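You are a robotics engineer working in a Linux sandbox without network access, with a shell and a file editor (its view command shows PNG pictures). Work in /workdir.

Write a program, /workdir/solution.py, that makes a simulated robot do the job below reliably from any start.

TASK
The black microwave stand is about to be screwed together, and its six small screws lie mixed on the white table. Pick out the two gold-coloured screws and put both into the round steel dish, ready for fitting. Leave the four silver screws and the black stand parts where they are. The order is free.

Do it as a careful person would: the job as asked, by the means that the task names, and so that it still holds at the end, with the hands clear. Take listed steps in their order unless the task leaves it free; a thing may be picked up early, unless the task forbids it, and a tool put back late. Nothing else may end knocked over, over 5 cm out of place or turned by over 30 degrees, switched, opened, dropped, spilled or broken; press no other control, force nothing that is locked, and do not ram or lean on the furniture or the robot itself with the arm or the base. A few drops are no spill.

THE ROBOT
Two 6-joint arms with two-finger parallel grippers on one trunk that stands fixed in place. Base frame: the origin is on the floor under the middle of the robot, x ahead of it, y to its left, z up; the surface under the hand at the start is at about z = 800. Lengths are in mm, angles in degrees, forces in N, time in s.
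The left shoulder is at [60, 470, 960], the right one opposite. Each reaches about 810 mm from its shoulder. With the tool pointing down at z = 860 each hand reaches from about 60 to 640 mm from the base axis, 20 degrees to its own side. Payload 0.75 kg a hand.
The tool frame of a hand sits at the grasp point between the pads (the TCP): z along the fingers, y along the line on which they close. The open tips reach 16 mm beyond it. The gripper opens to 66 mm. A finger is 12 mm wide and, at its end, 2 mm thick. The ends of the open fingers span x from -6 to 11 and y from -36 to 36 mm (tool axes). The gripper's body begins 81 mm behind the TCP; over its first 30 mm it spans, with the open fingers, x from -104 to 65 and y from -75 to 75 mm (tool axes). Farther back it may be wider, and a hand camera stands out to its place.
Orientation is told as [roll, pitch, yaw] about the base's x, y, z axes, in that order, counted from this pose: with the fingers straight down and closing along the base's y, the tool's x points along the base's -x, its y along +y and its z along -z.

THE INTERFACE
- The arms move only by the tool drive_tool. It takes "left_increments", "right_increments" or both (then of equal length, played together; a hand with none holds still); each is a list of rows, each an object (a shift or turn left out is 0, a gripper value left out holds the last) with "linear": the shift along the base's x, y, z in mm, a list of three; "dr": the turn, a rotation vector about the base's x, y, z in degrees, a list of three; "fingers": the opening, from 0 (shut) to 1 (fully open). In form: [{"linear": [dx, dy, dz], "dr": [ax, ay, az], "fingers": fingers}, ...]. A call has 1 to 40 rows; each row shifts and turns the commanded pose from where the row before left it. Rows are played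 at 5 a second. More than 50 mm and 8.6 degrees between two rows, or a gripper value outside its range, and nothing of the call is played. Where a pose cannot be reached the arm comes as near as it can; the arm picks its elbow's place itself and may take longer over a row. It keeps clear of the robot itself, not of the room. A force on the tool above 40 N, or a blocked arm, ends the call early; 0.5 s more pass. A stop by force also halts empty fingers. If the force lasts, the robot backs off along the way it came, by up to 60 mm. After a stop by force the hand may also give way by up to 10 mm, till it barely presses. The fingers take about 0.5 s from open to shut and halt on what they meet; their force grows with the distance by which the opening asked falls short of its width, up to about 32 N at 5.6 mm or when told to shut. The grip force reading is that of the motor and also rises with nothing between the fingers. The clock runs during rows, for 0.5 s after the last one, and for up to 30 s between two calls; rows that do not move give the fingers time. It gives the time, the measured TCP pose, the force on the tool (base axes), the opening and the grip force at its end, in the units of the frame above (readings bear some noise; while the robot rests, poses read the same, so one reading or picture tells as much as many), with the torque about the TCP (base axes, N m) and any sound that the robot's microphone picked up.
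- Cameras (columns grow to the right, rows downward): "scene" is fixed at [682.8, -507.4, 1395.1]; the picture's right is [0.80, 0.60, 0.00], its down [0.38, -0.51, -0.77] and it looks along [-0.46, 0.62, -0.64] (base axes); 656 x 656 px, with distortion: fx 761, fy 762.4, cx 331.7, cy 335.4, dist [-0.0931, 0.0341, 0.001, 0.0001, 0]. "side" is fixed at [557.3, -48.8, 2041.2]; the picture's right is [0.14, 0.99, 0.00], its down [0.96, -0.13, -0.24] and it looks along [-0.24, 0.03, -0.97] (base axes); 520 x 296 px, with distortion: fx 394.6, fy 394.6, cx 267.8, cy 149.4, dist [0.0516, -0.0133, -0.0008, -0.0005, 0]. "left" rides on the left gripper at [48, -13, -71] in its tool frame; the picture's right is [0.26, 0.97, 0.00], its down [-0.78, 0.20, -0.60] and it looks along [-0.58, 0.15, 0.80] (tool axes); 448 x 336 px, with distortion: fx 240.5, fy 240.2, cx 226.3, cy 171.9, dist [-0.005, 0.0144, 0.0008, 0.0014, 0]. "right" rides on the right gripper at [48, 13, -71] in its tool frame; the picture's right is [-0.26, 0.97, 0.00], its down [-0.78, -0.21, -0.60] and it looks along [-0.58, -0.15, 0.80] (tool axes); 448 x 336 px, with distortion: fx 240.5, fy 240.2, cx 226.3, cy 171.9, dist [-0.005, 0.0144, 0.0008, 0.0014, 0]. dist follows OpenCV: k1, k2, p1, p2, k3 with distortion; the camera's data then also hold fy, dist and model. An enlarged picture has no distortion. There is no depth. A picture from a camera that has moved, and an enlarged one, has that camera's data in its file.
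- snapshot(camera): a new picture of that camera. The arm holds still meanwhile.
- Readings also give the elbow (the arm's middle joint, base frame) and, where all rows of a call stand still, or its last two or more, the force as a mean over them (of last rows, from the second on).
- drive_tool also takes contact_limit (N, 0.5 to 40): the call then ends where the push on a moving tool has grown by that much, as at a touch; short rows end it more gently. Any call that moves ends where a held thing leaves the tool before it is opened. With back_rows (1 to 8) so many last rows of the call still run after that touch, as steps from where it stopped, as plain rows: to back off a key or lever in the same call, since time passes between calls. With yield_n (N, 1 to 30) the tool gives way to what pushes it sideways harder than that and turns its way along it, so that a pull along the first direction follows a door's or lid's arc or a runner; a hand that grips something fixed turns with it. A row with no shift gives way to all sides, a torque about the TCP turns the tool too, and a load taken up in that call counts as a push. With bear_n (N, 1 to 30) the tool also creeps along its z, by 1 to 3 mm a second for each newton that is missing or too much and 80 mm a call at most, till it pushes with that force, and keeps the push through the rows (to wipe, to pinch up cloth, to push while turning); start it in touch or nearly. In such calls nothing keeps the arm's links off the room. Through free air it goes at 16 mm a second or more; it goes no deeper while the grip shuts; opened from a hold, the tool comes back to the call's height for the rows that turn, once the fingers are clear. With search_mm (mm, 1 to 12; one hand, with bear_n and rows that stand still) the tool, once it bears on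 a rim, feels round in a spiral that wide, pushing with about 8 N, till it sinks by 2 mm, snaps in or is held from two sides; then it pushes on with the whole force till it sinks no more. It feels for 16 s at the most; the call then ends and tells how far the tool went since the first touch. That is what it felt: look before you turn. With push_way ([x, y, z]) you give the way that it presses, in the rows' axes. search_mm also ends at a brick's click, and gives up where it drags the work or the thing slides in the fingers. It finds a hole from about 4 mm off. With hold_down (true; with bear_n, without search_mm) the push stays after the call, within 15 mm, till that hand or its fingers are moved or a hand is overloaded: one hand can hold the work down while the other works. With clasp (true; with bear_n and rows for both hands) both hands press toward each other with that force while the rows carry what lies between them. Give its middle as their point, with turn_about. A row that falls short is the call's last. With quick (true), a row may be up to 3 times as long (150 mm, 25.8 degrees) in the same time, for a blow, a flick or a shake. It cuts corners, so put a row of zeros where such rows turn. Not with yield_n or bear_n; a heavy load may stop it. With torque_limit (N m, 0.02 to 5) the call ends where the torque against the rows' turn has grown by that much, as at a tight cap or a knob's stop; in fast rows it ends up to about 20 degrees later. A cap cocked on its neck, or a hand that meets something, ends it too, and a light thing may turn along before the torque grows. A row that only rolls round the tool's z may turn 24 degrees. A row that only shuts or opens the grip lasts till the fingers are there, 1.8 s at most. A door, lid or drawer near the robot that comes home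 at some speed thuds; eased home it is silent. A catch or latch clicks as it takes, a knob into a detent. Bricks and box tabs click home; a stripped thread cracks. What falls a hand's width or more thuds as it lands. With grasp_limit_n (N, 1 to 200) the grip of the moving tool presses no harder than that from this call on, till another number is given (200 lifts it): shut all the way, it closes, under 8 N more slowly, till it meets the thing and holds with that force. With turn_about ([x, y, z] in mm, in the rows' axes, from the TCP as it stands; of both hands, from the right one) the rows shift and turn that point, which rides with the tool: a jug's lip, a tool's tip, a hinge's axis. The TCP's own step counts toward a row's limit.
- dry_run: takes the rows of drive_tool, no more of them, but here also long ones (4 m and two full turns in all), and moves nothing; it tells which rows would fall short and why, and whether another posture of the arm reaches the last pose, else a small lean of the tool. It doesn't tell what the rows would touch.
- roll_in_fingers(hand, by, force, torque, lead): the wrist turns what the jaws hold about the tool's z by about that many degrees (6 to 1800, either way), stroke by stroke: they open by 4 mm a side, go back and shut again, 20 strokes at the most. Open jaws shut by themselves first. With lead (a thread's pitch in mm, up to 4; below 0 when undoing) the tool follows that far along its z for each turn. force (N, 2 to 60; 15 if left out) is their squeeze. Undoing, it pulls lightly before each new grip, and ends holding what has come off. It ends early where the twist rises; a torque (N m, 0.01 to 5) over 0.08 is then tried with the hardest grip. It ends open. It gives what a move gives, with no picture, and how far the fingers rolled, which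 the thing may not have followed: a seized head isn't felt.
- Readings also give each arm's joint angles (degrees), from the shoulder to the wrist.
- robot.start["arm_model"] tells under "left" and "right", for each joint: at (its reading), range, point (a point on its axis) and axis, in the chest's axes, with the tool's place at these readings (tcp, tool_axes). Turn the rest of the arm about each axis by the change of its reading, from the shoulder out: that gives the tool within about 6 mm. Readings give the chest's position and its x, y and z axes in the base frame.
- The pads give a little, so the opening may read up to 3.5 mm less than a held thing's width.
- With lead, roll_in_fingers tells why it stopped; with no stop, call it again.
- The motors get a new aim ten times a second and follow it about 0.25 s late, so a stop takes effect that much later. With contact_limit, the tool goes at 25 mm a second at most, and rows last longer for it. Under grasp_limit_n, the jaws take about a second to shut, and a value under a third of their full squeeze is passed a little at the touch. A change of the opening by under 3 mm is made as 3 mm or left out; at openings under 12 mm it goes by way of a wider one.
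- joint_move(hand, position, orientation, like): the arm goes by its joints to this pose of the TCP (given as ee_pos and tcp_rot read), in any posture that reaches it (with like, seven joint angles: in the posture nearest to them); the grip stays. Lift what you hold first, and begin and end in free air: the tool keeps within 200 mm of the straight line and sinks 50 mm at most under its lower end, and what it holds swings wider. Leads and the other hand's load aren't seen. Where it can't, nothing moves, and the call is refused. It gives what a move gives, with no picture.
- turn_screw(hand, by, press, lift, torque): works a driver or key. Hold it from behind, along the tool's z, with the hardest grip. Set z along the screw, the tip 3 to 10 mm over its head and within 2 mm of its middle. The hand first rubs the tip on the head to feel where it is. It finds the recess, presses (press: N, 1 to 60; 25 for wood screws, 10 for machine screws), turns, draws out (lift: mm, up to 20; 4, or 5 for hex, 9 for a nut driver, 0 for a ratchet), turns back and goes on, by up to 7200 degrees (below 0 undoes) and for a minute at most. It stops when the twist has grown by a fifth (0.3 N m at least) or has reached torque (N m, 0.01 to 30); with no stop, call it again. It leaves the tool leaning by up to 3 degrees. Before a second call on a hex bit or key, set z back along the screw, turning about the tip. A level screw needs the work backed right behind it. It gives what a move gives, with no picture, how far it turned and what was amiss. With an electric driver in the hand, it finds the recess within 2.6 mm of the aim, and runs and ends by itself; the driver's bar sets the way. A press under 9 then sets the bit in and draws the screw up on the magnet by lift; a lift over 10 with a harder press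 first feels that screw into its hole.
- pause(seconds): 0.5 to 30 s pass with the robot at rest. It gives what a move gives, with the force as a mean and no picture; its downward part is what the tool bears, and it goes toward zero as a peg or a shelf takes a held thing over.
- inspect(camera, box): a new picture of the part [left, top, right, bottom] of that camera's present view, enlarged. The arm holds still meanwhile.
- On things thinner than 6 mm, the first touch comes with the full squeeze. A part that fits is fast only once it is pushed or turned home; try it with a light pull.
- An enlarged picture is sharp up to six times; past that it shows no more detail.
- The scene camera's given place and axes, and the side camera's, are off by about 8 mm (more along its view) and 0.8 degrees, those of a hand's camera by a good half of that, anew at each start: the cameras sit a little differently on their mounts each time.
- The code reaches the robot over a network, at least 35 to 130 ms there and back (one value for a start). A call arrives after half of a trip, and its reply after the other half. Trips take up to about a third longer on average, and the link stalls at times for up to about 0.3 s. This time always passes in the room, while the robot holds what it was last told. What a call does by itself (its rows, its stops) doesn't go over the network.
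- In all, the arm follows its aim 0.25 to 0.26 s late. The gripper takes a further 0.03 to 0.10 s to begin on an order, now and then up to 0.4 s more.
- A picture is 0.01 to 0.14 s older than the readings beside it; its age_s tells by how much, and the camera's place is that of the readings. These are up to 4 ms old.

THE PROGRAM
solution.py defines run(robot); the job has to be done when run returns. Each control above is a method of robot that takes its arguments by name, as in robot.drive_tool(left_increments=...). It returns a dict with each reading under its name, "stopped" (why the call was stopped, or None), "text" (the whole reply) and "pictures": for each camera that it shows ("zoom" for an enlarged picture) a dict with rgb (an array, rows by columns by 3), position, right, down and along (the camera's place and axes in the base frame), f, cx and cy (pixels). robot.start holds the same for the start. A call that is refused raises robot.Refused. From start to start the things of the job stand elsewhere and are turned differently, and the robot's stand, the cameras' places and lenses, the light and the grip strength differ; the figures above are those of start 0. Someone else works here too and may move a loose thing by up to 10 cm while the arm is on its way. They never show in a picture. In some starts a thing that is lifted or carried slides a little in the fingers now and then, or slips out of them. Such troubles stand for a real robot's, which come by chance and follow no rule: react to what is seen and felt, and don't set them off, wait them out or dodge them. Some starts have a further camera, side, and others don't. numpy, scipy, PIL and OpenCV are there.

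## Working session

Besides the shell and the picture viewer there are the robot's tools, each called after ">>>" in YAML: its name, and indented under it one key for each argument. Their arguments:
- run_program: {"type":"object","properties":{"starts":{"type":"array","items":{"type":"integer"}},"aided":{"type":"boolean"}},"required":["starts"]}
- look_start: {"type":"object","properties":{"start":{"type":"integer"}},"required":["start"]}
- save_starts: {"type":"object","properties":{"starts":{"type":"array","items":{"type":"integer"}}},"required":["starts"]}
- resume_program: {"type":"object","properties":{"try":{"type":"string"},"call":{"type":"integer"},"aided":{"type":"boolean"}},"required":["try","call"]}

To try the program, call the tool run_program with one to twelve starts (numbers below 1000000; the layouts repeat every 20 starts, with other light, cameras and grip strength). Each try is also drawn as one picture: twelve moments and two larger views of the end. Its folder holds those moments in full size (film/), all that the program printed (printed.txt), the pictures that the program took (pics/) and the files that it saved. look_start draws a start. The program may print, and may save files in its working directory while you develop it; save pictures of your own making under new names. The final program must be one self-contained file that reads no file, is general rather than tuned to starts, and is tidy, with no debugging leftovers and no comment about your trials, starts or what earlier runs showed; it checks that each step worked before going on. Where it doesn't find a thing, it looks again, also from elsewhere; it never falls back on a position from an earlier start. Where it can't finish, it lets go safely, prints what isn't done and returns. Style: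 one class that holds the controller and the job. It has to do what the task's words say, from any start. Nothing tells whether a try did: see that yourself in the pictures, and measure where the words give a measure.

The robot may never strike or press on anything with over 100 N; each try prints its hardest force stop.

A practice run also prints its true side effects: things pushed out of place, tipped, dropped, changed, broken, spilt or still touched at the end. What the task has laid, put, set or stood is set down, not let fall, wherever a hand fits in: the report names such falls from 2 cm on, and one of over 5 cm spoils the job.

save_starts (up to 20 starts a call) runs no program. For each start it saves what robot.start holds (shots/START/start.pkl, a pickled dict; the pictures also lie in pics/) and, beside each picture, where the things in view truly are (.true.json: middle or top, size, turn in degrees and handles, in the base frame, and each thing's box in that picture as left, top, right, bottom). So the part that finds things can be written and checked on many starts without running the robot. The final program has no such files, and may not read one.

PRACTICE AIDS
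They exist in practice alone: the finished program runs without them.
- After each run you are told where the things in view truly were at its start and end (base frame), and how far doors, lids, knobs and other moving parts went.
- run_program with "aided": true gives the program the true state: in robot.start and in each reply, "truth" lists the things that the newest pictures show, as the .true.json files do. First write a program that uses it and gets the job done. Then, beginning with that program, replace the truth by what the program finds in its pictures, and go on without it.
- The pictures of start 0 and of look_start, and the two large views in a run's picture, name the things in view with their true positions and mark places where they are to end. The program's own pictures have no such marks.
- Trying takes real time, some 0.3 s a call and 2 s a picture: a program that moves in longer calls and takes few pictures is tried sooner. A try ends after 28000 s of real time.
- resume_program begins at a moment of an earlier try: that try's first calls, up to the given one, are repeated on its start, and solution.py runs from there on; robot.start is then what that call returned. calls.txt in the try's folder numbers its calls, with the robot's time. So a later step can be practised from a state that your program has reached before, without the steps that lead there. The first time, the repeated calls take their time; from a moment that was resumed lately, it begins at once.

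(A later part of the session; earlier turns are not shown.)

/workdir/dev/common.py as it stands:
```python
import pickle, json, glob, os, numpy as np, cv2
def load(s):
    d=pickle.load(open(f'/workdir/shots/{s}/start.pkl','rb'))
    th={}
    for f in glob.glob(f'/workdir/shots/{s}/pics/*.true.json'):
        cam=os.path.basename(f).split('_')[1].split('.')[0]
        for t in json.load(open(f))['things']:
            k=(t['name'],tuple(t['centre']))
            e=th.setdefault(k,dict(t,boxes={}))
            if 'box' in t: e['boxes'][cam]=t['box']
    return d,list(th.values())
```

View /workdir/dev/a.png

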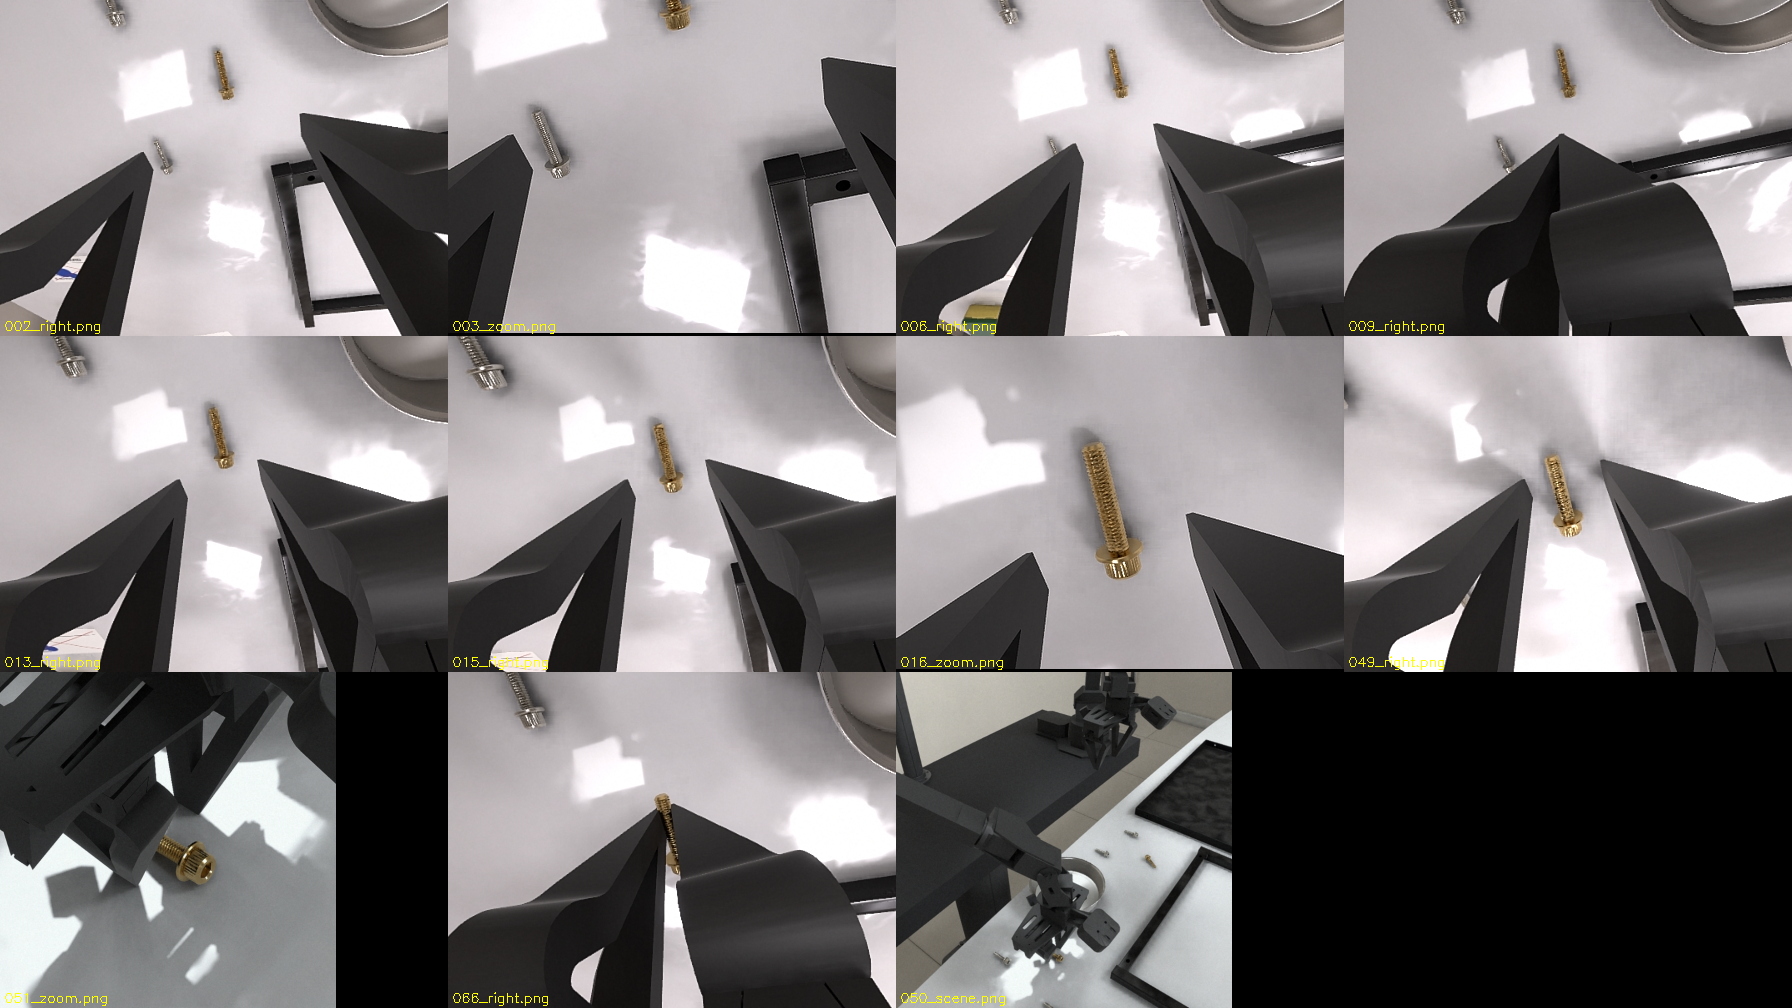

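```bash
cd /workdir; cat >> dev/common.py <<'E'
def K(p): return np.array([[p['f'],0,p['cx']],[0,p.get('fy',p['f']),p['cy']],[0,0,1.]])
def Rm(p): return np.array([p['right'],p['down'],p['along']],float)
def proj(p,P):
    P=(np.atleast_2d(P)-p['position'])@Rm(p).T
    return cv2.projectPoints(P,np.zeros(3),np.zeros(3),K(p),np.array(p.get('dist',np.zeros(5)),float))[0].reshape(-1,2)
def back(p,uv,z):
    n=cv2.undistortPoints(np.array(uv,float).reshape(-1,1,2),K(p),np.array(p.get('dist',np.zeros(5)),float)).reshape(-1,2)
    d=np.c_[n,np.ones(len(n))]@Rm(p)
    return p['position']+d*((z-p['position'][2])/d[:,2:3])
E
python3 -c "
import sys; sys.path.insert(0,'dev')
from common import *
np.set_printoptions(precision=0,suppress=True,linewidth=200)
for s in range(20):
    d,th=load(s)
    o=f'{s:2d} '
    for c in ['scene','side','left','right']:
        p=d['pictures'][c]; e=[]
        for t in th:
            if t['name']=='screw' and c in t['boxes']:
                b=t['boxes'][c]; e.append(back(p,[(b[0]+b[2])/2,(b[1]+b[3])/2],805)[0,:2]-t['centre'][:2])
        e=np.array(e); o+=f'{c} {str(e.mean(0)):12s} sd {str(e.std(0)):10s}| '
    print(o)
"
python3 - <<'E'
import sys; sys.path.insert(0,'/workdir/dev')
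from common import *
rows=[]
for c in ['scene','left','right','side']:
  for sel in range(2 if c in('scene','side') else 2):
    row=[]
    for s in range(20):
        d,th=load(s)
        sc=sorted([t for t in th if t['name']=='screw'],key=lambda t:t['centre'][1])
        t={'scene':[sc[2],sc[4]],'side':[sc[2],sc[4]],'left':[sc[4],sc[3]],'right':[sc[2],sc[1]]}[c][sel]
        b=t['boxes'].get(c,[0,0,0,0]); 
        im=cv2.getRectSubPix(d['pictures'][c]['rgb'],(44,44),((b[0]+b[2])//2+.5,(b[1]+b[3])//2+.5))
        row.append(cv2.resize(im,None,fx=2,fy=2,interpolation=cv2.INTER_NEAREST))
    rows.append(np.hstack(row))
cv2.imwrite('/workdir/dev/a.png',np.vstack(rows)[:,:,::-1])
E
```

```text
 0 scene [-13.   3.]  sd [2. 3.]   | side [-9.  2.]    sd [2. 0.]   | left [ 8. -0.]    sd [1. 2.]   | right [-5. -2.]    sd [1. 2.]   | 
 1 scene [ 5. -5.]    sd [2. 1.]   | side [-9.  8.]    sd [1. 1.]   | left [ -8. -10.]  sd [1. 3.]   | right [ 14. -21.]  sd [9. 4.]   | 
 2 scene [16.  9.]    sd [2. 4.]   | side [-6. -2.]    sd [1. 1.]   | left [-13.   1.]  sd [1. 1.]   | right [29. -3.]    sd [6. 4.]   | 
 3 scene [-18.  -2.]  sd [2. 5.]   | side [-8.  6.]    sd [1. 2.]   | left [ -3. -10.]  sd [1. 3.]   | right [ 7. 10.]    sd [1. 2.]   | 
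 4 scene [ 8. 17.]    sd [2. 3.]   | side [1. 6.]      sd [1. 1.]   | left [ -5. -20.]  sd [8. 2.]   | right [ -0. -11.]  sd [3. 2.]   | 
 5 scene [-16.   9.]  sd [2. 3.]   | side [ 6. -1.]    sd [1. 1.]   | left [14.  8.]    sd [2. 5.]   | right [10.  7.]    sd [3. 3.]   | 
 6 scene [-6.  4.]    sd [2. 3.]   | side [15. -5.]    sd [1. 1.]   | left [9. 2.]      sd [1. 2.]   | right [20. 15.]    sd [3. 3.]   | 
 7 scene [  1. -11.]  sd [3. 2.]   | side [ 0. -0.]    sd [4. 1.]   | left [-4. -1.]    sd [1. 2.]   | right [-13.  12.]  sd [12.  4.] | 
 8 scene [ 5. -6.]    sd [1. 2.]   | side [-7. -1.]    sd [2. 1.]   | left [-15.  -1.]  sd [2. 1.]   | right [ 4. -0.]    sd [5. 6.]   | 
 9 scene [-4. 11.]    sd [3. 2.]   | side [5. 3.]      sd [1. 2.]   | left [-28. -14.]  sd [12.  4.] | right [-11.  -5.]  sd [3. 1.]   | 
10 scene [8. 9.]      sd [1. 1.]   | side [-8. 13.]    sd [3. 1.]   | left [32. -2.]    sd [3. 6.]   | right [-5. -2.]    sd [0. 0.]   | 
11 scene [-2. -4.]    sd [2. 1.]   | side [-2.  0.]    sd [1. 0.]   | left [-33.   1.]  sd [6. 4.]   | right [15. -8.]    sd [4. 2.]   | 
12 scene [ 4. -8.]    sd [4. 4.]   | side [ 3. -0.]    sd [2. 1.]   | left [-1. 12.]    sd [2. 2.]   | right [-11.  -6.]  sd [6. 2.]   | 
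13 scene [-3. -5.]    sd [2. 3.]   | side [ -5. -10.]  sd [1. 1.]   | left [-5.  5.]    sd [1. 1.]   | right [  2. -17.]  sd [2. 5.]   | 
14 scene [ 8. 15.]    sd [4. 6.]   | side [-2. -5.]    sd [3. 2.]   | left [14.  1.]    sd [3. 1.]   | right [-15.  14.]  sd [3. 2.]   | 
15 scene [ 6. -2.]    sd [1. 1.]   | side [ 6. 14.]    sd [1. 2.]   | left [-11.  -8.]  sd [2. 1.]   | right [-19.  12.]  sd [3. 1.]   | 
16 scene [  2. -15.]  sd [1. 3.]   | side [ 5. -1.]    sd [1. 2.]   | left [11.  8.]    sd [4. 2.]   | right [-10.   2.]  sd [6. 0.]   | 
17 scene [-9. -4.]    sd [3. 1.]   | side [-2.  6.]    sd [1. 1.]   | left [-3. -1.]    sd [2. 2.]   | right [-0. -1.]    sd [6. 2.]   | 
18 scene [-11.   7.]  sd [1. 1.]   | side [-10.   7.]  sd [1. 0.]   | left [-12.  -5.]  sd [2. 1.]   | right [-9.  0.]    sd [1. 1.]   | 
19 scene [-11.   0.]  sd [1. 2.]   | side [ 3. -7.]    sd [1. 2.]   | left [10.  9.]    sd [0. 2.]   | right [-13.  -4.]  sd [3. 1.]   | 
```

View /workdir/dev/a.png

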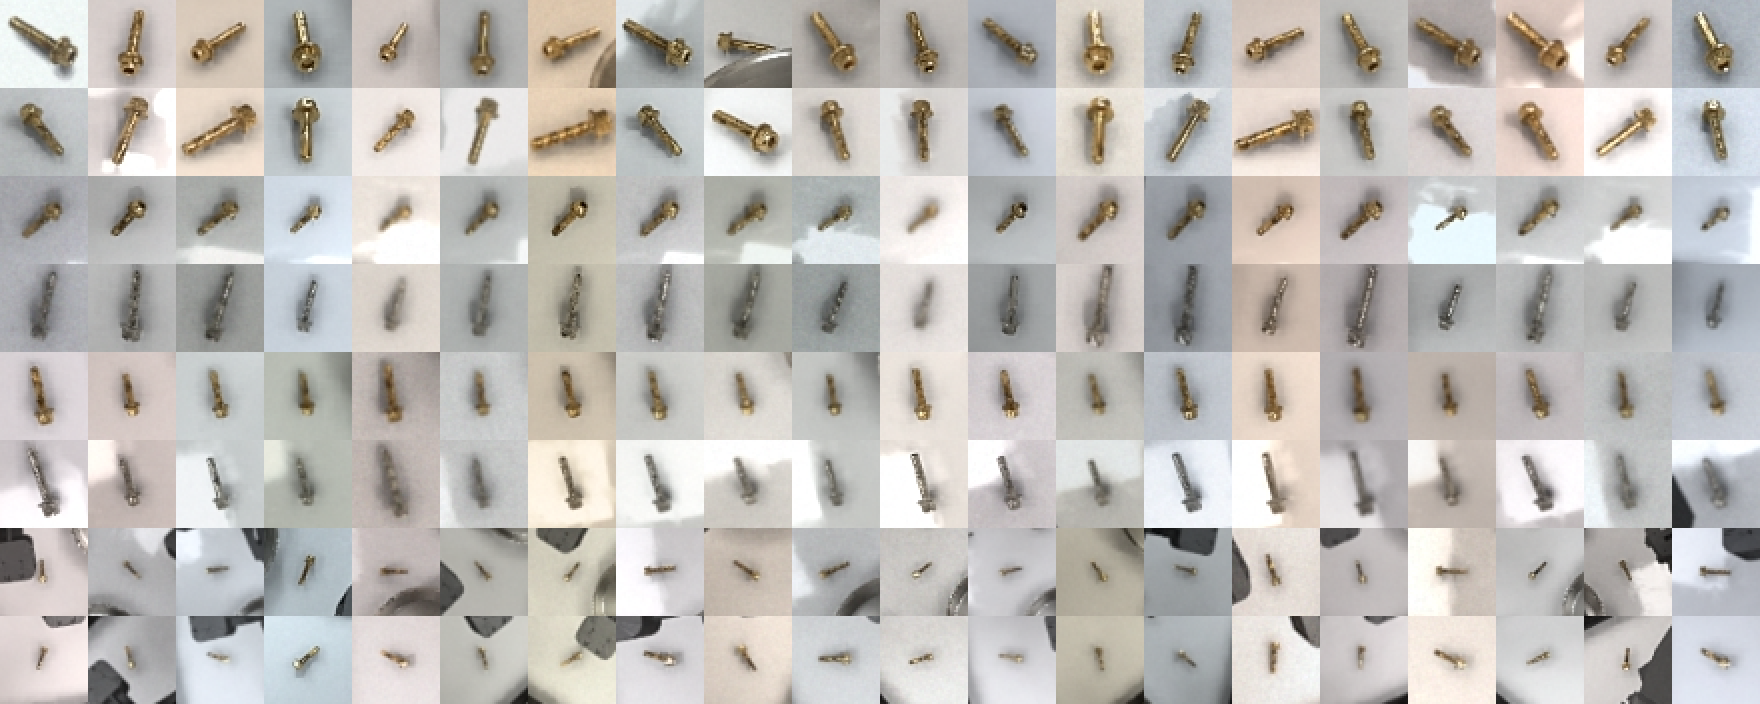

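```bash
cd /workdir; python3 -c "
import pickle
log=pickle.load(open('runs/002_start0/log.pkl','rb'))
for i in (1,2,3): print(log[i][0],list(log[i][1].keys()), log[i][1].get('truth',[None])[:2], {c:list(p) for c,p in log[i][1]['pictures'].items()})
"
cat > solution.py <<'E'
import numpy as np, pickle
from scipy.spatial.transform import Rotation as Rot
SH={'left':np.array([60,470,960.]),'right':np.array([60,-470,960.])}
def run(robot):
    log=[]
    st={'r':robot.start,'truth':robot.start['truth']}
    cmd={h:[np.array(robot.start[h+'_ee_pos']),Rot.from_euler('xyz',robot.start[h+'_tcp_rot'],degrees=True)] for h in SH}
    def show(h,tag,r):
        st['r']=r
        print(h,tag,r.get('time_s'),'cmd',cmd[h][0].round(1),r.get(h+'_ee_pos'),r.get(h+'_tcp_rot'),r.get(h+'_contact_force'),r.get(h+'_grip_width'),r.get(h+'_gripper_force'),r['stopped'])
        return r
    def snap(c,tag):
        r=robot.snapshot(camera=c); st['truth']=r['truth']
        log.append((tag,c,r['pictures'][c],{k:v for k,v in st['r'].items() if k!='pictures'},r['truth']))
        print('   ',tag,c,[(t['name'][:5],t['centre'],t.get('yaw')) for t in r['truth'] if t['name'][0]=='s'])
    def orient(h,p,yaw):
        u=(p-SH[h])*[1,1,0]; u/=np.linalg.norm(u)
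        for a in range(0,50):
            R=Rot.from_rotvec(np.cross(u,[0,0,1])*np.radians(a))
            if np.linalg.norm(p+R.apply([0,0,200])-SH[h])<590: break
        return R*Rot.from_euler('z',yaw,degrees=True)
    def go(h,p,yaw=0,f=None,step=30,hold=1,**k):
        p=np.array(p,float); R=orient(h,p,yaw)
        d=p-cmd[h][0]; dr=(R*cmd[h][1].inv()).as_rotvec(degrees=True)
        n=int(max(1,np.ceil(np.linalg.norm(d)/step),np.ceil(np.linalg.norm(dr)/7)))
        rows=[{'linear':(d/n).tolist(),'dr':(dr/n).tolist()} for _ in range(n)]+[{} for _ in range(hold)]
        if f is not None: rows[0]['fingers']=f
        cmd[h]=[p,R]
        return show(h,'go',robot.drive_tool(**{h+'_increments':rows},**k))
    sc=sorted([t for t in robot.start['truth'] if t['name']=='screw'],key=lambda t:t['centre'][1])
    def near(name,p):
        ts=[t for t in st['truth'] if t['name']==name]
        return min(ts,key=lambda t:np.linalg.norm(np.array(t['centre'][:2])-p[:2])) if ts else None
    dish=near('steel parts dish',np.zeros(2))
    go('left',[330,330,1000])
    for h,t in (('right',sc[2]),('left',sc[4])):
        sg=1 if h=='left' else -1
        for z in (930,870,840):
            c=np.array(t['centre']); yaw=(t['yaw'])%180-90
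            go(h,[c[0],c[1],z],yaw,f=0.4)
            snap(h,f'over{z}')
            t=near('screw',c)
        z=840; zs=[]
        while z>795:
            z-=3
            r=go(h,[c[0],c[1],z],yaw,hold=0); zs.append(r[h+'_ee_pos'][2])
            if len(zs)>2 and zs[-2]-zs[-1]<1: break
        z0=zs[-1]
        snap(h,'touch')
        go(h,[c[0],c[1],z+2],yaw,f=0.0,hold=4)
        snap(h,'shut')
        go(h,[c[0],c[1],z0+70],yaw,step=15)
        snap(h,'lifted'); snap('scene','lifted')
        dish=near('steel parts dish',c) or dish
        d=np.array(dish['centre']); u=(SH[h]-d)[:2]; u/=np.linalg.norm(u); q=d[:2]+22*u
        go(h,[q[0],q[1],z0+70],yaw,step=20)
        snap(h,'overdish'); snap('scene','overdish')
        for z in (z0+20,z0+5,z0,z0-3): go(h,[q[0],q[1],z],yaw,step=10)
        snap(h,'indish')
        go(h,[q[0],q[1],z0-3],yaw,f=0.35,hold=3)
        go(h,[q[0],q[1],z0+70],yaw,step=15)
        go(h,[d[0]-25,d[1]+sg*20,z0+130],0,f=1.0)
        snap(h,'check')
        go(h,[330,sg*330,1000])
    snap('scene','end')
    pickle.dump(log,open('log.pkl','wb'))
E
```

```text
mv [ 69.2  -6.2 -97.9] None {} ['stopped', 'text', 'time_s', 'left_ee_pos', 'left_tcp_rot', 'left_contact_force', 'left_moment', 'left_grip_width', 'left_gripper_force', 'left_joint angles', 'left_elbow', 'right_ee_pos', 'right_tcp_rot', 'right_contact_force', 'right_moment', 'right_grip_width', 'right_gripper_force', 'right_joint angles', 'right_elbow', "right joints allow a turn about the tool's z of", 'chest position', 'chest axes', 'truth', 'pictures'] [{'name': 'screw', 'centre': [440.0, -200.0, 805.0], 'size': [14.0, 14.0, 36.0], 'yaw': 90.0, 'tilt': 82, 'foot_top_z': [794.0, 816.0]}, {'name': 'steel parts dish', 'centre': [374.0, -73.0, 821.0], 'size': [150.0, 146.0, 42.0], 'yaw': -65.0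, 'tilt': 0, 'foot_top_z': [800.0, 842.0]}] {}
snap ['stopped', 'text', 'taken', 'truth', 'pictures'] [{'name': 'screw', 'centre': [440.0, -200.0, 805.0], 'size': [14.0, 14.0, 36.0], 'yaw': 90.0, 'tilt': 82, 'foot_top_z': [794.0, 816.0]}, {'name': 'steel parts dish', 'centre': [374.0, -73.0, 821.0], 'size': [150.0, 146.0, 42.0], 'yaw': -65.0, 'tilt': 0, 'foot_top_z': [800.0, 842.0]}] {'right': ['position', 'right', 'down', 'along', 'f', 'cx', 'cy', 'fy', 'dist', 'model', 'age_s', 'rgb']}
insp ['stopped', 'text', '1.98 times; it has an f, cx and cy of its own', 'truth', 'pictures'] [{'name': 'screw', 'centre': [440.0, -200.0, 805.0], 'size': [14.0, 14.0, 36.0], 'yaw': 90.0, 'tilt': 82, 'foot_top_z': [794.0, 816.0]}, {'name': 'steel parts dish', 'centre': [374.0, -73.0, 821.0], 'size': [150.0, 146.0, 42.0], 'yaw': -65.0, 'tilt': 0, 'foot_top_z': [800.0, 842.0]}] {'zoom': ['position', 'right', 'down', 'along', 'f', 'cx', 'cy', 'age_s', 'rgb']}
```

>>> run_program:
  starts: [1,2,3,4,9,10]
  aided: true

```text
start 1: the program ran to its end; ended at 74 s after 75 calls; force stops 0; side effects: none; picture: runs/003_start1/film.png
truly, at the start (base frame, mm): screw middle [490.0, -150.0, 805.0], turned 90.0 degrees; steel parts dish middle [432.0, -15.0, 821.0], turned -92.0 degrees; screw middle [515.0, 169.0, 805.0], turned -116.0 degrees; screw middle [430.0, 230.0, 805.0], turned 90.0 degrees; screw middle [410.0, 130.0, 805.0], turned 90.0 degrees; screw middle [420.0, -210.0, 805.0], turned 90.0 degrees; screw middle [550.0, -230.0, 805.0], turned 90.0 degrees
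truly, at the end (base frame, mm): screw middle [416.0, -28.0, 819.0], turned 86.0 degrees; steel parts dish middle [430.0, -22.0, 821.0], turned -92.0 degrees; screw middle [414.0, -2.0, 819.0], turned -123.0 degrees; screw middle [430.0, 230.0, 805.0], turned 90.0 degrees; screw middle [420.0, -210.0, 805.0], turned 90.0 degrees; screw middle [410.0, 130.0, 805.0], turned 90.0 degrees; screw middle [550.0, -230.0, 805.0], turned 90.0 degrees; steel tray middle [594.0, 565.0, 811.0], turned 90.0 degrees
.9, 22.5, -1.5] 4.6 32.4 None
    overdish left [('screw', [417.0, -27.0, 819.0], 91.0), ('steel', [431.0, -18.0, 821.0], -92.0), ('screw', [416.0, 5.0, 875.0], -117.0), ('screw', [410.0, 130.0, 805.0], 90.0), ('screw', [420.0, -210.0, 805.0], 90.0), ('screw', [550.0, -230.0, 805.0], 90.0)]
    overdish scene [('screw', [417.0, -27.0, 819.0], 91.0), ('steel', [431.0, -18.0, 821.0], -92.0), ('screw', [416.0, 5.0, 875.0], -117.0), ('screw', [410.0, 130.0, 805.0], 90.0), ('screw', [420.0, -210.0, 805.0], 90.0), ('screw', [430.0, 230.0, 805.0], 90.0), ('screw', [550.0, -230.0, 805.0], 90.0)]
left go 62.2 cmd [ 4.177e+02 -5.000e-01  8.367e+02] [416.4, 4.0, 835.6] [-1.1, -1.5, -26.1] [-17.8, 24.2, 0.3] 4.6 32.3 None
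left go 63.4 cmd [ 4.177e+02 -5.000e-01  8.217e+02] [418.4, 2.0, 830.3] [-1.5, -2.3, -26.1] [8.1, -10.5, 12.9] 4.6 32.5 None
left go 64.5 cmd [ 4.177e+02 -5.000e-01  8.167e+02] [419.4, 0.7, 830.4] [-1.7, -2.7, -26.1] [13.0, -15.8, 17.7] 4.6 33.1 None
left go 65.5 cmd [ 4.177e+02 -5.000e-01  8.137e+02] [419.3, 0.5, 830.3] [-1.4, -2.5, -26.2] [-16.3, 22.7, 11.0] 4.6 33.1 None
    indish left [('screw', [417.0, -27.0, 819.0], 91.0), ('steel', [431.0, -18.0, 821.0], -92.0), ('screw', [419.0, 2.0, 820.0], -116.0), ('screw', [410.0, 130.0, 805.0], 90.0), ('screw', [420.0, -210.0, 805.0], 90.0), ('screw', [430.0, 230.0, 805.0], 90.0), ('screw', [550.0, -230.0, 805.0], 90.0)]
left go 67.3 cmd [ 4.177e+02 -5.000e-01  8.137e+02] [421.9, 2.8, 830.4] [-1.1, -2.5, -26.0] [-15.2, 21.8, 11.8] 22.9 0.0 None
left go 69.2 cmd [ 4.177e+02 -5.000e-01  8.867e+02] [414.3, 5.8, 859.0] [-1.2, -2.0, -25.9] [1.2, 0.0, -8.5] 23.5 0.1 None
left go 70.8 cmd [406.    2.  946.7] [405.7, 5.1, 920.5] [-3.6, -2.6, 0.2] [1.0, -0.4, -8.5] 66.1 0.0 None
    check left [('screw', [416.0, -28.0, 819.0], 86.0), ('steel', [430.0, -22.0, 821.0], -92.0), ('screw', [414.0, -2.0, 819.0], -123.0), ('screw', [410.0, 130.0, 805.0], 90.0), ('screw', [420.0, -210.0, 805.0], 90.0), ('screw', [430.0, 230.0, 805.0], 90.0), ('screw', [550.0, -230.0, 805.0], 90.0)]
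left go 74.3 cmd [ 330.  330. 1000.] [332.7, 328.1, 998.3] [-0.2, 0.5, 0.2] [12.0, -7.1, 0.1] 66.1 0.0 None
    end scene [('screw', [416.0, -28.0, 819.0], 86.0), ('steel', [430.0, -22.0, 821.0], -92.0), ('screw', [414.0, -2.0, 819.0], -123.0), ('screw', [430.0, 230.0, 805.0], 90.0), ('screw', [420.0, -210.0, 805.0], 90.0), ('screw', [410.0, 130.0, 805.0], 90.0), ('screw', [550.0, -230.0, 805.0], 90.0), ('steel', [594.0, 565.0, 811.0], 90.0)]

start 2: the program ran to its end; ended at 75 s after 75 calls; force stops 0; side effects: none; picture: runs/003_start2/film.png
truly, at the start (base frame, mm): screw middle [440.0, -150.0, 805.0], turned 90.0 degrees; steel parts dish middle [372.0, -11.0, 821.0], turned 79.0 degrees; screw middle [465.0, 169.0, 805.0], turned -116.0 degrees; screw middle [360.0, 130.0, 805.0], turned 90.0 degrees; screw middle [380.0, 230.0, 805.0], turned 90.0 degrees; screw middle [370.0, -210.0, 805.0], turned 90.0 degrees; screw middle [500.0, -230.0, 805.0], turned 90.0 degrees
truly, at the end (base frame, mm): screw middle [363.0, -43.0, 819.0], turned 108.0 degrees; steel parts dish middle [372.0, -13.0, 821.0], turned 79.0 degrees; screw middle [358.0, 2.0, 819.0], turned -114.0 degrees; screw middle [380.0, 230.0, 805.0], turned 90.0 degrees; screw middle [370.0, -210.0, 805.0], turned 90.0 degrees; screw middle [360.0, 130.0, 805.0], turned 90.0 degrees; screw middle [500.0, -230.0, 805.0], turned 90.0 degrees; steel tray middle [544.0, 565.0, 811.0], turned 90.0 degrees; spoilt card middle [670.0, -450.0, 801.0], its own corners [[694.0, -520.0, 800.0], [720.0, -396.0, 800.0], [646.0, -380.0, 800.0], [620.0, -504.0, 801.0]], 100% lying open
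9.0, 6.0, 877.0], -111.0), ('screw', [360.0, 130.0, 805.0], 90.0), ('screw', [370.0, -210.0, 805.0], 90.0), ('screw', [380.0, 230.0, 805.0], 90.0), ('screw', [500.0, -230.0, 805.0], 90.0), ('spoil', [670.0, -450.0, 801.0], None)]
    overdish scene [('screw', [363.0, -43.0, 819.0], 107.0), ('steel', [372.0, -13.0, 821.0], 79.0), ('screw', [359.0, 6.0, 877.0], -111.0), ('screw', [360.0, 130.0, 805.0], 90.0), ('screw', [370.0, -210.0, 805.0], 90.0), ('screw', [380.0, 230.0, 805.0], 90.0), ('screw', [500.0, -230.0, 805.0], 90.0), ('spoil', [670.0, -450.0, 801.0], None)]
left go 61.9 cmd [360.1   5.5 836.7] [360.0, 8.1, 842.5] [-0.9, -0.3, -25.9] [2.3, -2.8, 5.2] 9.3 32.7 None
left go 63.2 cmd [360.1   5.5 821.7] [359.8, 7.6, 830.5] [-1.0, -0.5, -25.9] [5.2, -6.5, 10.0] 4.5 32.7 None
left go 64.2 cmd [360.1   5.5 816.7] [359.9, 7.3, 830.4] [-1.0, -0.6, -25.9] [6.3, -7.0, 16.6] 4.5 33.1 None
left go 65.2 cmd [360.1   5.5 813.7] [360.4, 6.3, 830.2] [-1.2, -0.8, -25.9] [4.2, -4.6, 18.4] 4.5 33.3 None
    indish left [('screw', [363.0, -43.0, 819.0], 107.0), ('steel', [372.0, -13.0, 821.0], 79.0), ('screw', [357.0, 3.0, 820.0], -115.0), ('screw', [360.0, 130.0, 805.0], 90.0), ('screw', [370.0, -210.0, 805.0], 90.0), ('screw', [380.0, 230.0, 805.0], 90.0), ('screw', [500.0, -230.0, 805.0], 90.0), ('spoil', [670.0, -450.0, 801.0], None)]
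left go 67.8 cmd [360.1   5.5 813.7] [360.2, 5.9, 830.6] [-1.2, -0.8, -25.9] [-6.8, 9.4, -0.7] 23.4 0.0 None
left go 69.7 cmd [360.1   5.5 886.7] [357.0, 10.9, 863.8] [0.5, 2.1, -26.0] [2.9, -5.1, -7.2] 23.4 0.0 None
left go 71.4 cmd [347.    7.  946.7] [346.1, 9.9, 923.3] [1.8, 1.0, -0.2] [0.9, -1.8, -8.3] 66.0 0.1 None
    check left [('screw', [363.0, -43.0, 819.0], 108.0), ('steel', [372.0, -13.0, 821.0], 79.0), ('screw', [358.0, 2.0, 819.0], -114.0), ('screw', [360.0, 130.0, 805.0], 90.0), ('screw', [370.0, -210.0, 805.0], 90.0), ('screw', [380.0, 230.0, 805.0], 90.0), ('screw', [500.0, -230.0, 805.0], 90.0), ('spoil', [670.0, -450.0, 801.0], None)]
left go 74.6 cmd [ 330.  330. 1000.] [331.2, 328.4, 999.9] [-0.3, 0.4, 0.0] [13.1, -7.1, 0.5] 66.0 0.1 None
    end scene [('screw', [363.0, -43.0, 819.0], 108.0), ('steel', [372.0, -13.0, 821.0], 79.0), ('screw', [358.0, 2.0, 819.0], -114.0), ('screw', [380.0, 230.0, 805.0], 90.0), ('screw', [370.0, -210.0, 805.0], 90.0), ('screw', [360.0, 130.0, 805.0], 90.0), ('screw', [500.0, -230.0, 805.0], 90.0), ('steel', [544.0, 565.0, 811.0], 90.0), ('spoil', [670.0, -450.0, 801.0], None)]

start 3: the program ran to its end; ended at 68 s after 71 calls; force stops 0; side effects: none; picture: runs/003_start3/film.png
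truly, at the start (base frame, mm): screw middle [440.0, -100.0, 805.0], turned 90.0 degrees; steel parts dish middle [439.0, 19.0, 821.0], turned -10.0 degrees; screw middle [465.0, 219.0, 805.0], turned -116.0 degrees; screw middle [370.0, -160.0, 805.0], turned 90.0 degrees; screw middle [360.0, 180.0, 805.0], turned 90.0 degrees; screw middle [380.0, 280.0, 805.0], turned 90.0 degrees; screw middle [500.0, -180.0, 805.0], turned 90.0 degrees
truly, at the end (base frame, mm): screw middle [430.0, -5.0, 819.0], turned 97.0 degrees; steel parts dish middle [439.0, 18.0, 821.0], turned -9.0 degrees; screw middle [420.0, 36.0, 819.0], turned -123.0 degrees; screw middle [380.0, 280.0, 805.0], turned 90.0 degrees; screw middle [360.0, 180.0, 805.0], turned 90.0 degrees; screw middle [370.0, -160.0, 805.0], turned 90.0 degrees; screw middle [500.0, -180.0, 805.0], turned 90.0 degrees; spoilt card middle [670.0, -400.0, 801.0], its own corners [[694.0, -470.0, 800.0], [720.0, -346.0, 800.0], [646.0, -330.0, 800.0], [620.0, -454.0, 801.0]], 100% lying open; steel tray middle [544.0, 615.0, 811.0], turned 90.0 degrees
 42.0, 874.0], -115.0), ('screw', [360.0, 180.0, 805.0], 90.0), ('screw', [370.0, -160.0, 805.0], 90.0), ('screw', [500.0, -180.0, 805.0], 90.0), ('screw', [380.0, 280.0, 805.0], 90.0), ('spoil', [670.0, -400.0, 801.0], None)]
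    overdish scene [('screw', [430.0, -5.0, 819.0], 97.0), ('steel', [439.0, 19.0, 821.0], -10.0), ('screw', [424.0, 42.0, 874.0], -115.0), ('screw', [360.0, 180.0, 805.0], 90.0), ('screw', [370.0, -160.0, 805.0], 90.0), ('screw', [500.0, -180.0, 805.0], 90.0), ('screw', [380.0, 280.0, 805.0], 90.0), ('spoil', [670.0, -400.0, 801.0], None)]
left go 55.6 cmd [424.8  35.8 836.7] [424.7, 37.9, 840.5] [-0.7, -0.1, -26.0] [4.8, -4.0, 5.1] 4.5 24.8 None
left go 56.8 cmd [424.8  35.8 821.7] [424.8, 37.7, 830.6] [-0.8, -0.3, -26.0] [7.8, -9.7, 15.6] 4.5 24.8 None
left go 57.8 cmd [424.8  35.8 816.7] [424.9, 37.7, 830.6] [-0.8, -0.5, -26.0] [9.9, -11.5, 19.8] 4.5 25.0 None
left go 58.8 cmd [424.8  35.8 813.7] [425.3, 37.1, 830.7] [-0.9, -0.7, -26.1] [2.0, -0.4, 20.5] 4.5 24.7 None
    indish left [('screw', [430.0, -5.0, 819.0], 97.0), ('steel', [439.0, 19.0, 821.0], -10.0), ('screw', [425.0, 38.0, 820.0], -115.0), ('screw', [360.0, 180.0, 805.0], 90.0), ('screw', [370.0, -160.0, 805.0], 90.0), ('screw', [500.0, -180.0, 805.0], 90.0), ('screw', [380.0, 280.0, 805.0], 90.0), ('spoil', [670.0, -400.0, 801.0], None)]
left go 61.0 cmd [424.8  35.8 813.7] [426.6, 37.8, 830.9] [-0.9, -0.8, -26.0] [12.9, -14.4, 4.1] 22.5 0.1 None
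left go 62.8 cmd [424.8  35.8 886.7] [421.6, 42.5, 861.3] [0.5, 2.4, -25.9] [-3.3, 6.0, -8.7] 22.5 0.1 None
left go 64.4 cmd [414.   39.  946.7] [413.3, 42.2, 920.1] [1.9, 1.8, -0.1] [-0.6, 0.9, -8.3] 66.0 0.1 None
    check left [('screw', [430.0, -5.0, 819.0], 97.0), ('steel', [439.0, 18.0, 821.0], -9.0), ('screw', [420.0, 36.0, 819.0], -123.0), ('screw', [360.0, 180.0, 805.0], 90.0), ('screw', [370.0, -160.0, 805.0], 90.0), ('screw', [380.0, 280.0, 805.0], 90.0), ('screw', [500.0, -180.0, 805.0], 90.0), ('spoil', [670.0, -400.0, 801.0], None)]
left go 67.5 cmd [ 330.  330. 1000.] [332.4, 329.6, 998.0] [-0.2, 0.7, -0.1] [14.0, -7.1, 1.0] 66.0 0.1 None
    end scene [('screw', [430.0, -5.0, 819.0], 97.0), ('steel', [439.0, 18.0, 821.0], -9.0), ('screw', [420.0, 36.0, 819.0], -123.0), ('screw', [380.0, 280.0, 805.0], 90.0), ('screw', [360.0, 180.0, 805.0], 90.0), ('screw', [370.0, -160.0, 805.0], 90.0), ('screw', [500.0, -180.0, 805.0], 90.0), ('spoil', [670.0, -400.0, 801.0], None), ('steel', [544.0, 615.0, 811.0], 90.0)]

start 4: the program ran to its end; ended at 70 s after 74 calls; force stops 0; side effects: none; picture: runs/003_start4/film.png
truly, at the start (base frame, mm): screw middle [440.0, -150.0, 805.0], turned 90.0 degrees; steel parts dish middle [403.0, -44.0, 821.0], turned -7.0 degrees; screw middle [465.0, 169.0, 805.0], turned -116.0 degrees; screw middle [370.0, -210.0, 805.0], turned 90.0 degrees; screw middle [500.0, -230.0, 805.0], turned 90.0 degrees; screw middle [360.0, 130.0, 805.0], turned 90.0 degrees; screw middle [380.0, 230.0, 805.0], turned 90.0 degrees
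truly, at the end (base frame, mm): screw middle [387.0, -60.0, 819.0], turned 90.0 degrees; steel parts dish middle [402.0, -47.0, 821.0], turned -5.0 degrees; screw middle [396.0, -27.0, 819.0], turned -128.0 degrees; screw middle [380.0, 230.0, 805.0], turned 90.0 degrees; screw middle [370.0, -210.0, 805.0], turned 90.0 degrees; screw middle [500.0, -230.0, 805.0], turned 90.0 degrees; screw middle [360.0, 130.0, 805.0], turned 90.0 degrees; steel tray middle [544.0, 565.0, 811.0], turned 90.0 degrees; spoilt card middle [670.0, -450.0, 801.0], its own corners [[694.0, -520.0, 800.0], [720.0, -396.0, 800.0], [646.0, -380.0, 800.0], [620.0, -504.0, 801.0]], 100% lying open
crew', [395.0, -23.0, 874.0], -129.0), ('screw', [370.0, -210.0, 805.0], 90.0), ('screw', [500.0, -230.0, 805.0], 90.0), ('screw', [380.0, 230.0, 805.0], 90.0), ('spoil', [670.0, -450.0, 801.0], None)]
    overdish scene [('screw', [387.0, -60.0, 819.0], 89.0), ('steel', [402.0, -47.0, 821.0], -5.0), ('screw', [395.0, -23.0, 874.0], -129.0), ('screw', [360.0, 130.0, 805.0], 90.0), ('screw', [370.0, -210.0, 805.0], 90.0), ('screw', [500.0, -230.0, 805.0], 90.0), ('screw', [380.0, 230.0, 805.0], 90.0), ('spoil', [670.0, -450.0, 801.0], None)]
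left go 57.5 cmd [389.9 -28.7 835.2] [388.9, -22.5, 833.6] [-2.5, -2.7, -25.8] [-15.1, 24.7, 0.6] 11.6 33.5 None
left go 58.7 cmd [389.9 -28.7 820.2] [391.0, -25.6, 829.7] [-2.9, -3.5, -25.7] [1.3, 0.0, 12.1] 11.6 33.0 None
left go 59.7 cmd [389.9 -28.7 815.2] [391.5, -26.8, 829.9] [-2.8, -3.4, -25.7] [-15.2, 25.5, 10.8] 11.6 33.1 None
left go 60.7 cmd [389.9 -28.7 812.2] [391.8, -27.2, 829.9] [-2.8, -3.5, -25.7] [3.9, -4.5, 16.2] 11.6 32.9 None
    indish left [('screw', [387.0, -60.0, 819.0], 89.0), ('steel', [402.0, -47.0, 821.0], -5.0), ('screw', [396.0, -26.0, 819.0], -124.0), ('screw', [360.0, 130.0, 805.0], 90.0), ('screw', [370.0, -210.0, 805.0], 90.0), ('screw', [500.0, -230.0, 805.0], 90.0), ('screw', [380.0, 230.0, 805.0], 90.0), ('spoil', [670.0, -450.0, 801.0], None)]
left go 62.9 cmd [389.9 -28.7 812.2] [391.8, -27.7, 831.0] [-2.8, -3.5, -25.7] [0.1, 0.1, 0.8] 23.5 0.1 None
left go 64.7 cmd [389.9 -28.7 885.2] [387.4, -24.0, 860.8] [-3.2, -4.0, -26.0] [12.3, -18.3, -5.2] 23.5 0.0 None
left go 66.3 cmd [377.  -27.  945.2] [376.3, -23.0, 921.6] [-5.8, -3.7, 0.2] [17.9, -28.3, 2.9] 66.0 0.1 None
    check left [('screw', [387.0, -60.0, 819.0], 90.0), ('steel', [402.0, -47.0, 821.0], -5.0), ('screw', [396.0, -27.0, 819.0], -128.0), ('screw', [360.0, 130.0, 805.0], 90.0), ('screw', [370.0, -210.0, 805.0], 90.0), ('screw', [380.0, 230.0, 805.0], 90.0), ('screw', [500.0, -230.0, 805.0], 90.0), ('spoil', [670.0, -450.0, 801.0], None)]
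left go 69.8 cmd [ 330.  330. 1000.] [330.7, 329.6, 999.7] [-0.8, 0.7, 0.1] [12.6, -7.5, 0.4] 66.0 0.1 None
    end scene [('screw', [387.0, -60.0, 819.0], 90.0), ('steel', [402.0, -47.0, 821.0], -5.0), ('screw', [396.0, -27.0, 819.0], -128.0), ('screw', [380.0, 230.0, 805.0], 90.0), ('screw', [370.0, -210.0, 805.0], 90.0), ('screw', [500.0, -230.0, 805.0], 90.0), ('screw', [360.0, 130.0, 805.0], 90.0), ('steel', [544.0, 565.0, 811.0], 90.0), ('spoil', [670.0, -450.0, 801.0], None)]

start 9: the program ran to its end; ended at 66 s after 73 calls; force stops 0; side effects: none; picture: runs/003_start9/film.png
truly, at the start (base frame, mm): screw middle [440.0, -199.0, 805.0], turned 90.0 degrees; steel parts dish middle [415.0, -85.0, 821.0], turned 174.0 degrees; screw middle [465.0, 119.0, 805.0], turned -116.0 degrees; screw middle [360.0, 81.0, 805.0], turned 90.0 degrees; screw middle [380.0, 181.0, 805.0], turned 90.0 degrees; screw middle [370.0, -259.0, 805.0], turned 90.0 degrees; screw middle [500.0, -279.0, 805.0], turned 90.0 degrees
truly, at the end (base frame, mm): screw middle [403.0, -102.0, 819.0], turned 95.0 degrees; steel parts dish middle [414.0, -87.0, 821.0], turned 175.0 degrees; screw middle [400.0, -76.0, 819.0], turned -115.0 degrees; screw middle [370.0, -259.0, 805.0], turned 90.0 degrees; screw middle [380.0, 181.0, 805.0], turned 90.0 degrees; screw middle [500.0, -279.0, 805.0], turned 90.0 degrees; screw middle [360.0, 81.0, 805.0], turned 90.0 degrees; steel tray middle [544.0, 515.0, 811.0], turned 90.0 degrees; spoilt card middle [670.0, -500.0, 801.0], its own corners [[694.0, -570.0, 800.0], [721.0, -446.0, 800.0], [646.0, -430.0, 800.0], [620.0, -554.0, 801.0]], 100% lying open
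, [360.0, 81.0, 805.0], 90.0), ('screw', [370.0, -259.0, 805.0], 90.0), ('screw', [500.0, -279.0, 805.0], 90.0), ('screw', [380.0, 181.0, 805.0], 90.0), ('spoil', [670.0, -500.0, 801.0], None)]
    overdish scene [('screw', [403.0, -102.0, 819.0], 95.0), ('steel', [414.0, -87.0, 821.0], 175.0), ('screw', [398.0, -71.0, 874.0], -112.0), ('screw', [360.0, 81.0, 805.0], 90.0), ('screw', [370.0, -259.0, 805.0], 90.0), ('screw', [500.0, -279.0, 805.0], 90.0), ('screw', [380.0, 181.0, 805.0], 90.0), ('spoil', [670.0, -500.0, 801.0], None)]
left go 54.6 cmd [402.2 -68.4 838. ] [400.7, -63.7, 842.5] [-9.4, -13.7, -24.9] [5.1, -6.2, 5.6] 4.4 33.1 None
left go 55.8 cmd [402.2 -68.4 823. ] [400.3, -63.6, 834.7] [-9.1, -13.3, -24.9] [-15.4, 23.7, 8.1] 4.4 33.2 None
left go 56.7 cmd [402.2 -68.4 818. ] [401.6, -66.0, 834.5] [-9.4, -13.7, -24.8] [-16.3, 24.9, 10.2] 4.4 33.0 None
left go 57.7 cmd [402.2 -68.4 815. ] [401.8, -66.3, 834.4] [-9.4, -13.7, -24.8] [-13.9, 23.3, 11.3] 4.4 33.2 None
    indish left [('screw', [403.0, -102.0, 819.0], 95.0), ('steel', [414.0, -87.0, 821.0], 175.0), ('screw', [400.0, -76.0, 822.0], -113.0), ('screw', [360.0, 81.0, 805.0], 90.0), ('screw', [370.0, -259.0, 805.0], 90.0), ('screw', [500.0, -279.0, 805.0], 90.0), ('screw', [380.0, 181.0, 805.0], 90.0), ('spoil', [670.0, -500.0, 801.0], None)]
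left go 59.3 cmd [402.2 -68.4 815. ] [399.7, -69.6, 833.8] [-9.8, -13.9, -25.0] [-12.7, 18.7, 10.6] 23.3 0.0 None
left go 61.0 cmd [402.2 -68.4 888. ] [397.3, -60.8, 861.0] [-8.8, -12.7, -25.3] [-3.3, 5.0, -8.2] 23.5 0.1 None
left go 62.6 cmd [389. -67. 948.] [387.5, -61.8, 919.8] [-15.2, -8.9, 1.1] [-0.1, 2.3, -8.6] 66.0 0.0 None
    check left [('screw', [403.0, -102.0, 819.0], 95.0), ('steel', [414.0, -87.0, 821.0], 175.0), ('screw', [400.0, -76.0, 819.0], -115.0), ('screw', [360.0, 81.0, 805.0], 90.0), ('screw', [370.0, -259.0, 805.0], 90.0), ('screw', [500.0, -279.0, 805.0], 90.0), ('screw', [380.0, 181.0, 805.0], 90.0), ('spoil', [670.0, -500.0, 801.0], None)]
left go 66.3 cmd [ 330.  330. 1000.] [330.2, 330.8, 1001.4] [-0.9, 0.3, 0.1] [13.1, -7.3, 1.4] 66.0 0.1 None
    end scene [('screw', [403.0, -102.0, 819.0], 95.0), ('steel', [414.0, -87.0, 821.0], 175.0), ('screw', [400.0, -76.0, 819.0], -115.0), ('screw', [370.0, -259.0, 805.0], 90.0), ('screw', [380.0, 181.0, 805.0], 90.0), ('screw', [500.0, -279.0, 805.0], 90.0), ('screw', [360.0, 81.0, 805.0], 90.0), ('steel', [544.0, 515.0, 811.0], 90.0), ('spoil', [670.0, -500.0, 801.0], None)]

start 10: the program ran to its end; ended at 66 s after 74 calls; force stops 0; side effects: none; picture: runs/003_start10/film.png
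truly, at the start (base frame, mm): screw middle [440.0, -100.0, 805.0], turned 90.0 degrees; steel parts dish middle [410.0, 40.0, 821.0], turned 115.0 degrees; screw middle [465.0, 219.0, 805.0], turned -116.0 degrees; screw middle [370.0, -160.0, 805.0], turned 90.0 degrees; screw middle [500.0, -180.0, 805.0], turned 90.0 degrees; screw middle [360.0, 180.0, 805.0], turned 90.0 degrees; screw middle [380.0, 280.0, 805.0], turned 90.0 degrees
truly, at the end (base frame, mm): screw middle [398.0, 16.0, 819.0], turned 109.0 degrees; steel parts dish middle [409.0, 38.0, 821.0], turned 116.0 degrees; screw middle [401.0, 61.0, 819.0], turned -109.0 degrees; screw middle [380.0, 280.0, 805.0], turned 90.0 degrees; screw middle [360.0, 180.0, 805.0], turned 90.0 degrees; screw middle [370.0, -160.0, 805.0], turned 90.0 degrees; screw middle [500.0, -180.0, 805.0], turned 90.0 degrees; spoilt card middle [670.0, -400.0, 801.0], its own corners [[694.0, -470.0, 800.0], [720.0, -346.0, 800.0], [646.0, -330.0, 800.0], [620.0, -454.0, 801.0]], 100% lying open; steel tray middle [544.0, 615.0, 811.0], turned 90.0 degrees
, 874.0], -120.0), ('screw', [360.0, 180.0, 805.0], 90.0), ('screw', [380.0, 280.0, 805.0], 90.0), ('screw', [370.0, -160.0, 805.0], 90.0), ('screw', [500.0, -180.0, 805.0], 90.0), ('spoil', [670.0, -400.0, 801.0], None)]
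    overdish scene [('screw', [398.0, 16.0, 819.0], 108.0), ('steel', [409.0, 38.0, 821.0], 116.0), ('screw', [395.0, 62.0, 874.0], -120.0), ('screw', [360.0, 180.0, 805.0], 90.0), ('screw', [380.0, 280.0, 805.0], 90.0), ('screw', [370.0, -160.0, 805.0], 90.0), ('screw', [500.0, -180.0, 805.0], 90.0), ('spoil', [670.0, -400.0, 801.0], None)]
left go 55.4 cmd [395.2  55.1 836.2] [393.0, 57.2, 837.7] [-0.4, 0.1, -25.9] [1.8, -2.8, 3.4] 11.8 28.2 None
left go 56.6 cmd [395.2  55.1 821.2] [394.2, 56.0, 829.1] [-0.6, -0.3, -25.9] [6.0, -6.4, 13.1] 11.8 27.9 None
left go 57.5 cmd [395.2  55.1 816.2] [394.7, 55.5, 829.0] [-0.6, -0.5, -25.8] [7.2, -7.4, 19.2] 11.8 27.8 None
left go 58.5 cmd [395.2  55.1 813.2] [395.1, 54.5, 829.0] [-0.8, -0.9, -25.8] [3.2, -3.4, 19.7] 11.8 28.3 None
    indish left [('screw', [398.0, 16.0, 819.0], 108.0), ('steel', [409.0, 38.0, 821.0], 116.0), ('screw', [398.0, 58.0, 819.0], -121.0), ('screw', [360.0, 180.0, 805.0], 90.0), ('screw', [380.0, 280.0, 805.0], 90.0), ('screw', [370.0, -160.0, 805.0], 90.0), ('screw', [500.0, -180.0, 805.0], 90.0), ('spoil', [670.0, -400.0, 801.0], None)]
left go 60.1 cmd [395.2  55.1 813.2] [393.5, 50.9, 829.2] [-1.4, -1.5, -25.9] [3.9, -5.9, 17.6] 22.5 0.0 None
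left go 61.9 cmd [395.2  55.1 886.2] [388.8, 60.1, 862.7] [0.5, 2.3, -26.1] [-3.2, 2.5, -8.5] 22.8 0.1 None
left go 63.5 cmd [384.   58.  946.2] [382.1, 61.8, 923.6] [1.6, 1.5, 0.1] [-1.8, 4.1, -8.3] 66.0 0.0 None
    check left [('screw', [398.0, 16.0, 819.0], 109.0), ('steel', [409.0, 38.0, 821.0], 116.0), ('screw', [401.0, 61.0, 819.0], -109.0), ('screw', [360.0, 180.0, 805.0], 90.0), ('screw', [380.0, 280.0, 805.0], 90.0), ('screw', [370.0, -160.0, 805.0], 90.0), ('screw', [500.0, -180.0, 805.0], 90.0), ('spoil', [670.0, -400.0, 801.0], None)]
left go 66.3 cmd [ 330.  330. 1000.] [331.0, 329.2, 999.6] [-0.1, 0.4, 0.0] [11.7, -8.0, 2.4] 66.0 0.0 None
    end scene [('screw', [398.0, 16.0, 819.0], 109.0), ('steel', [409.0, 38.0, 821.0], 116.0), ('screw', [401.0, 61.0, 819.0], -109.0), ('screw', [380.0, 280.0, 805.0], 90.0), ('screw', [360.0, 180.0, 805.0], 90.0), ('screw', [370.0, -160.0, 805.0], 90.0), ('screw', [500.0, -180.0, 805.0], 90.0), ('spoil', [670.0, -400.0, 801.0], None), ('steel', [544.0, 615.0, 811.0], 90.0)]
```

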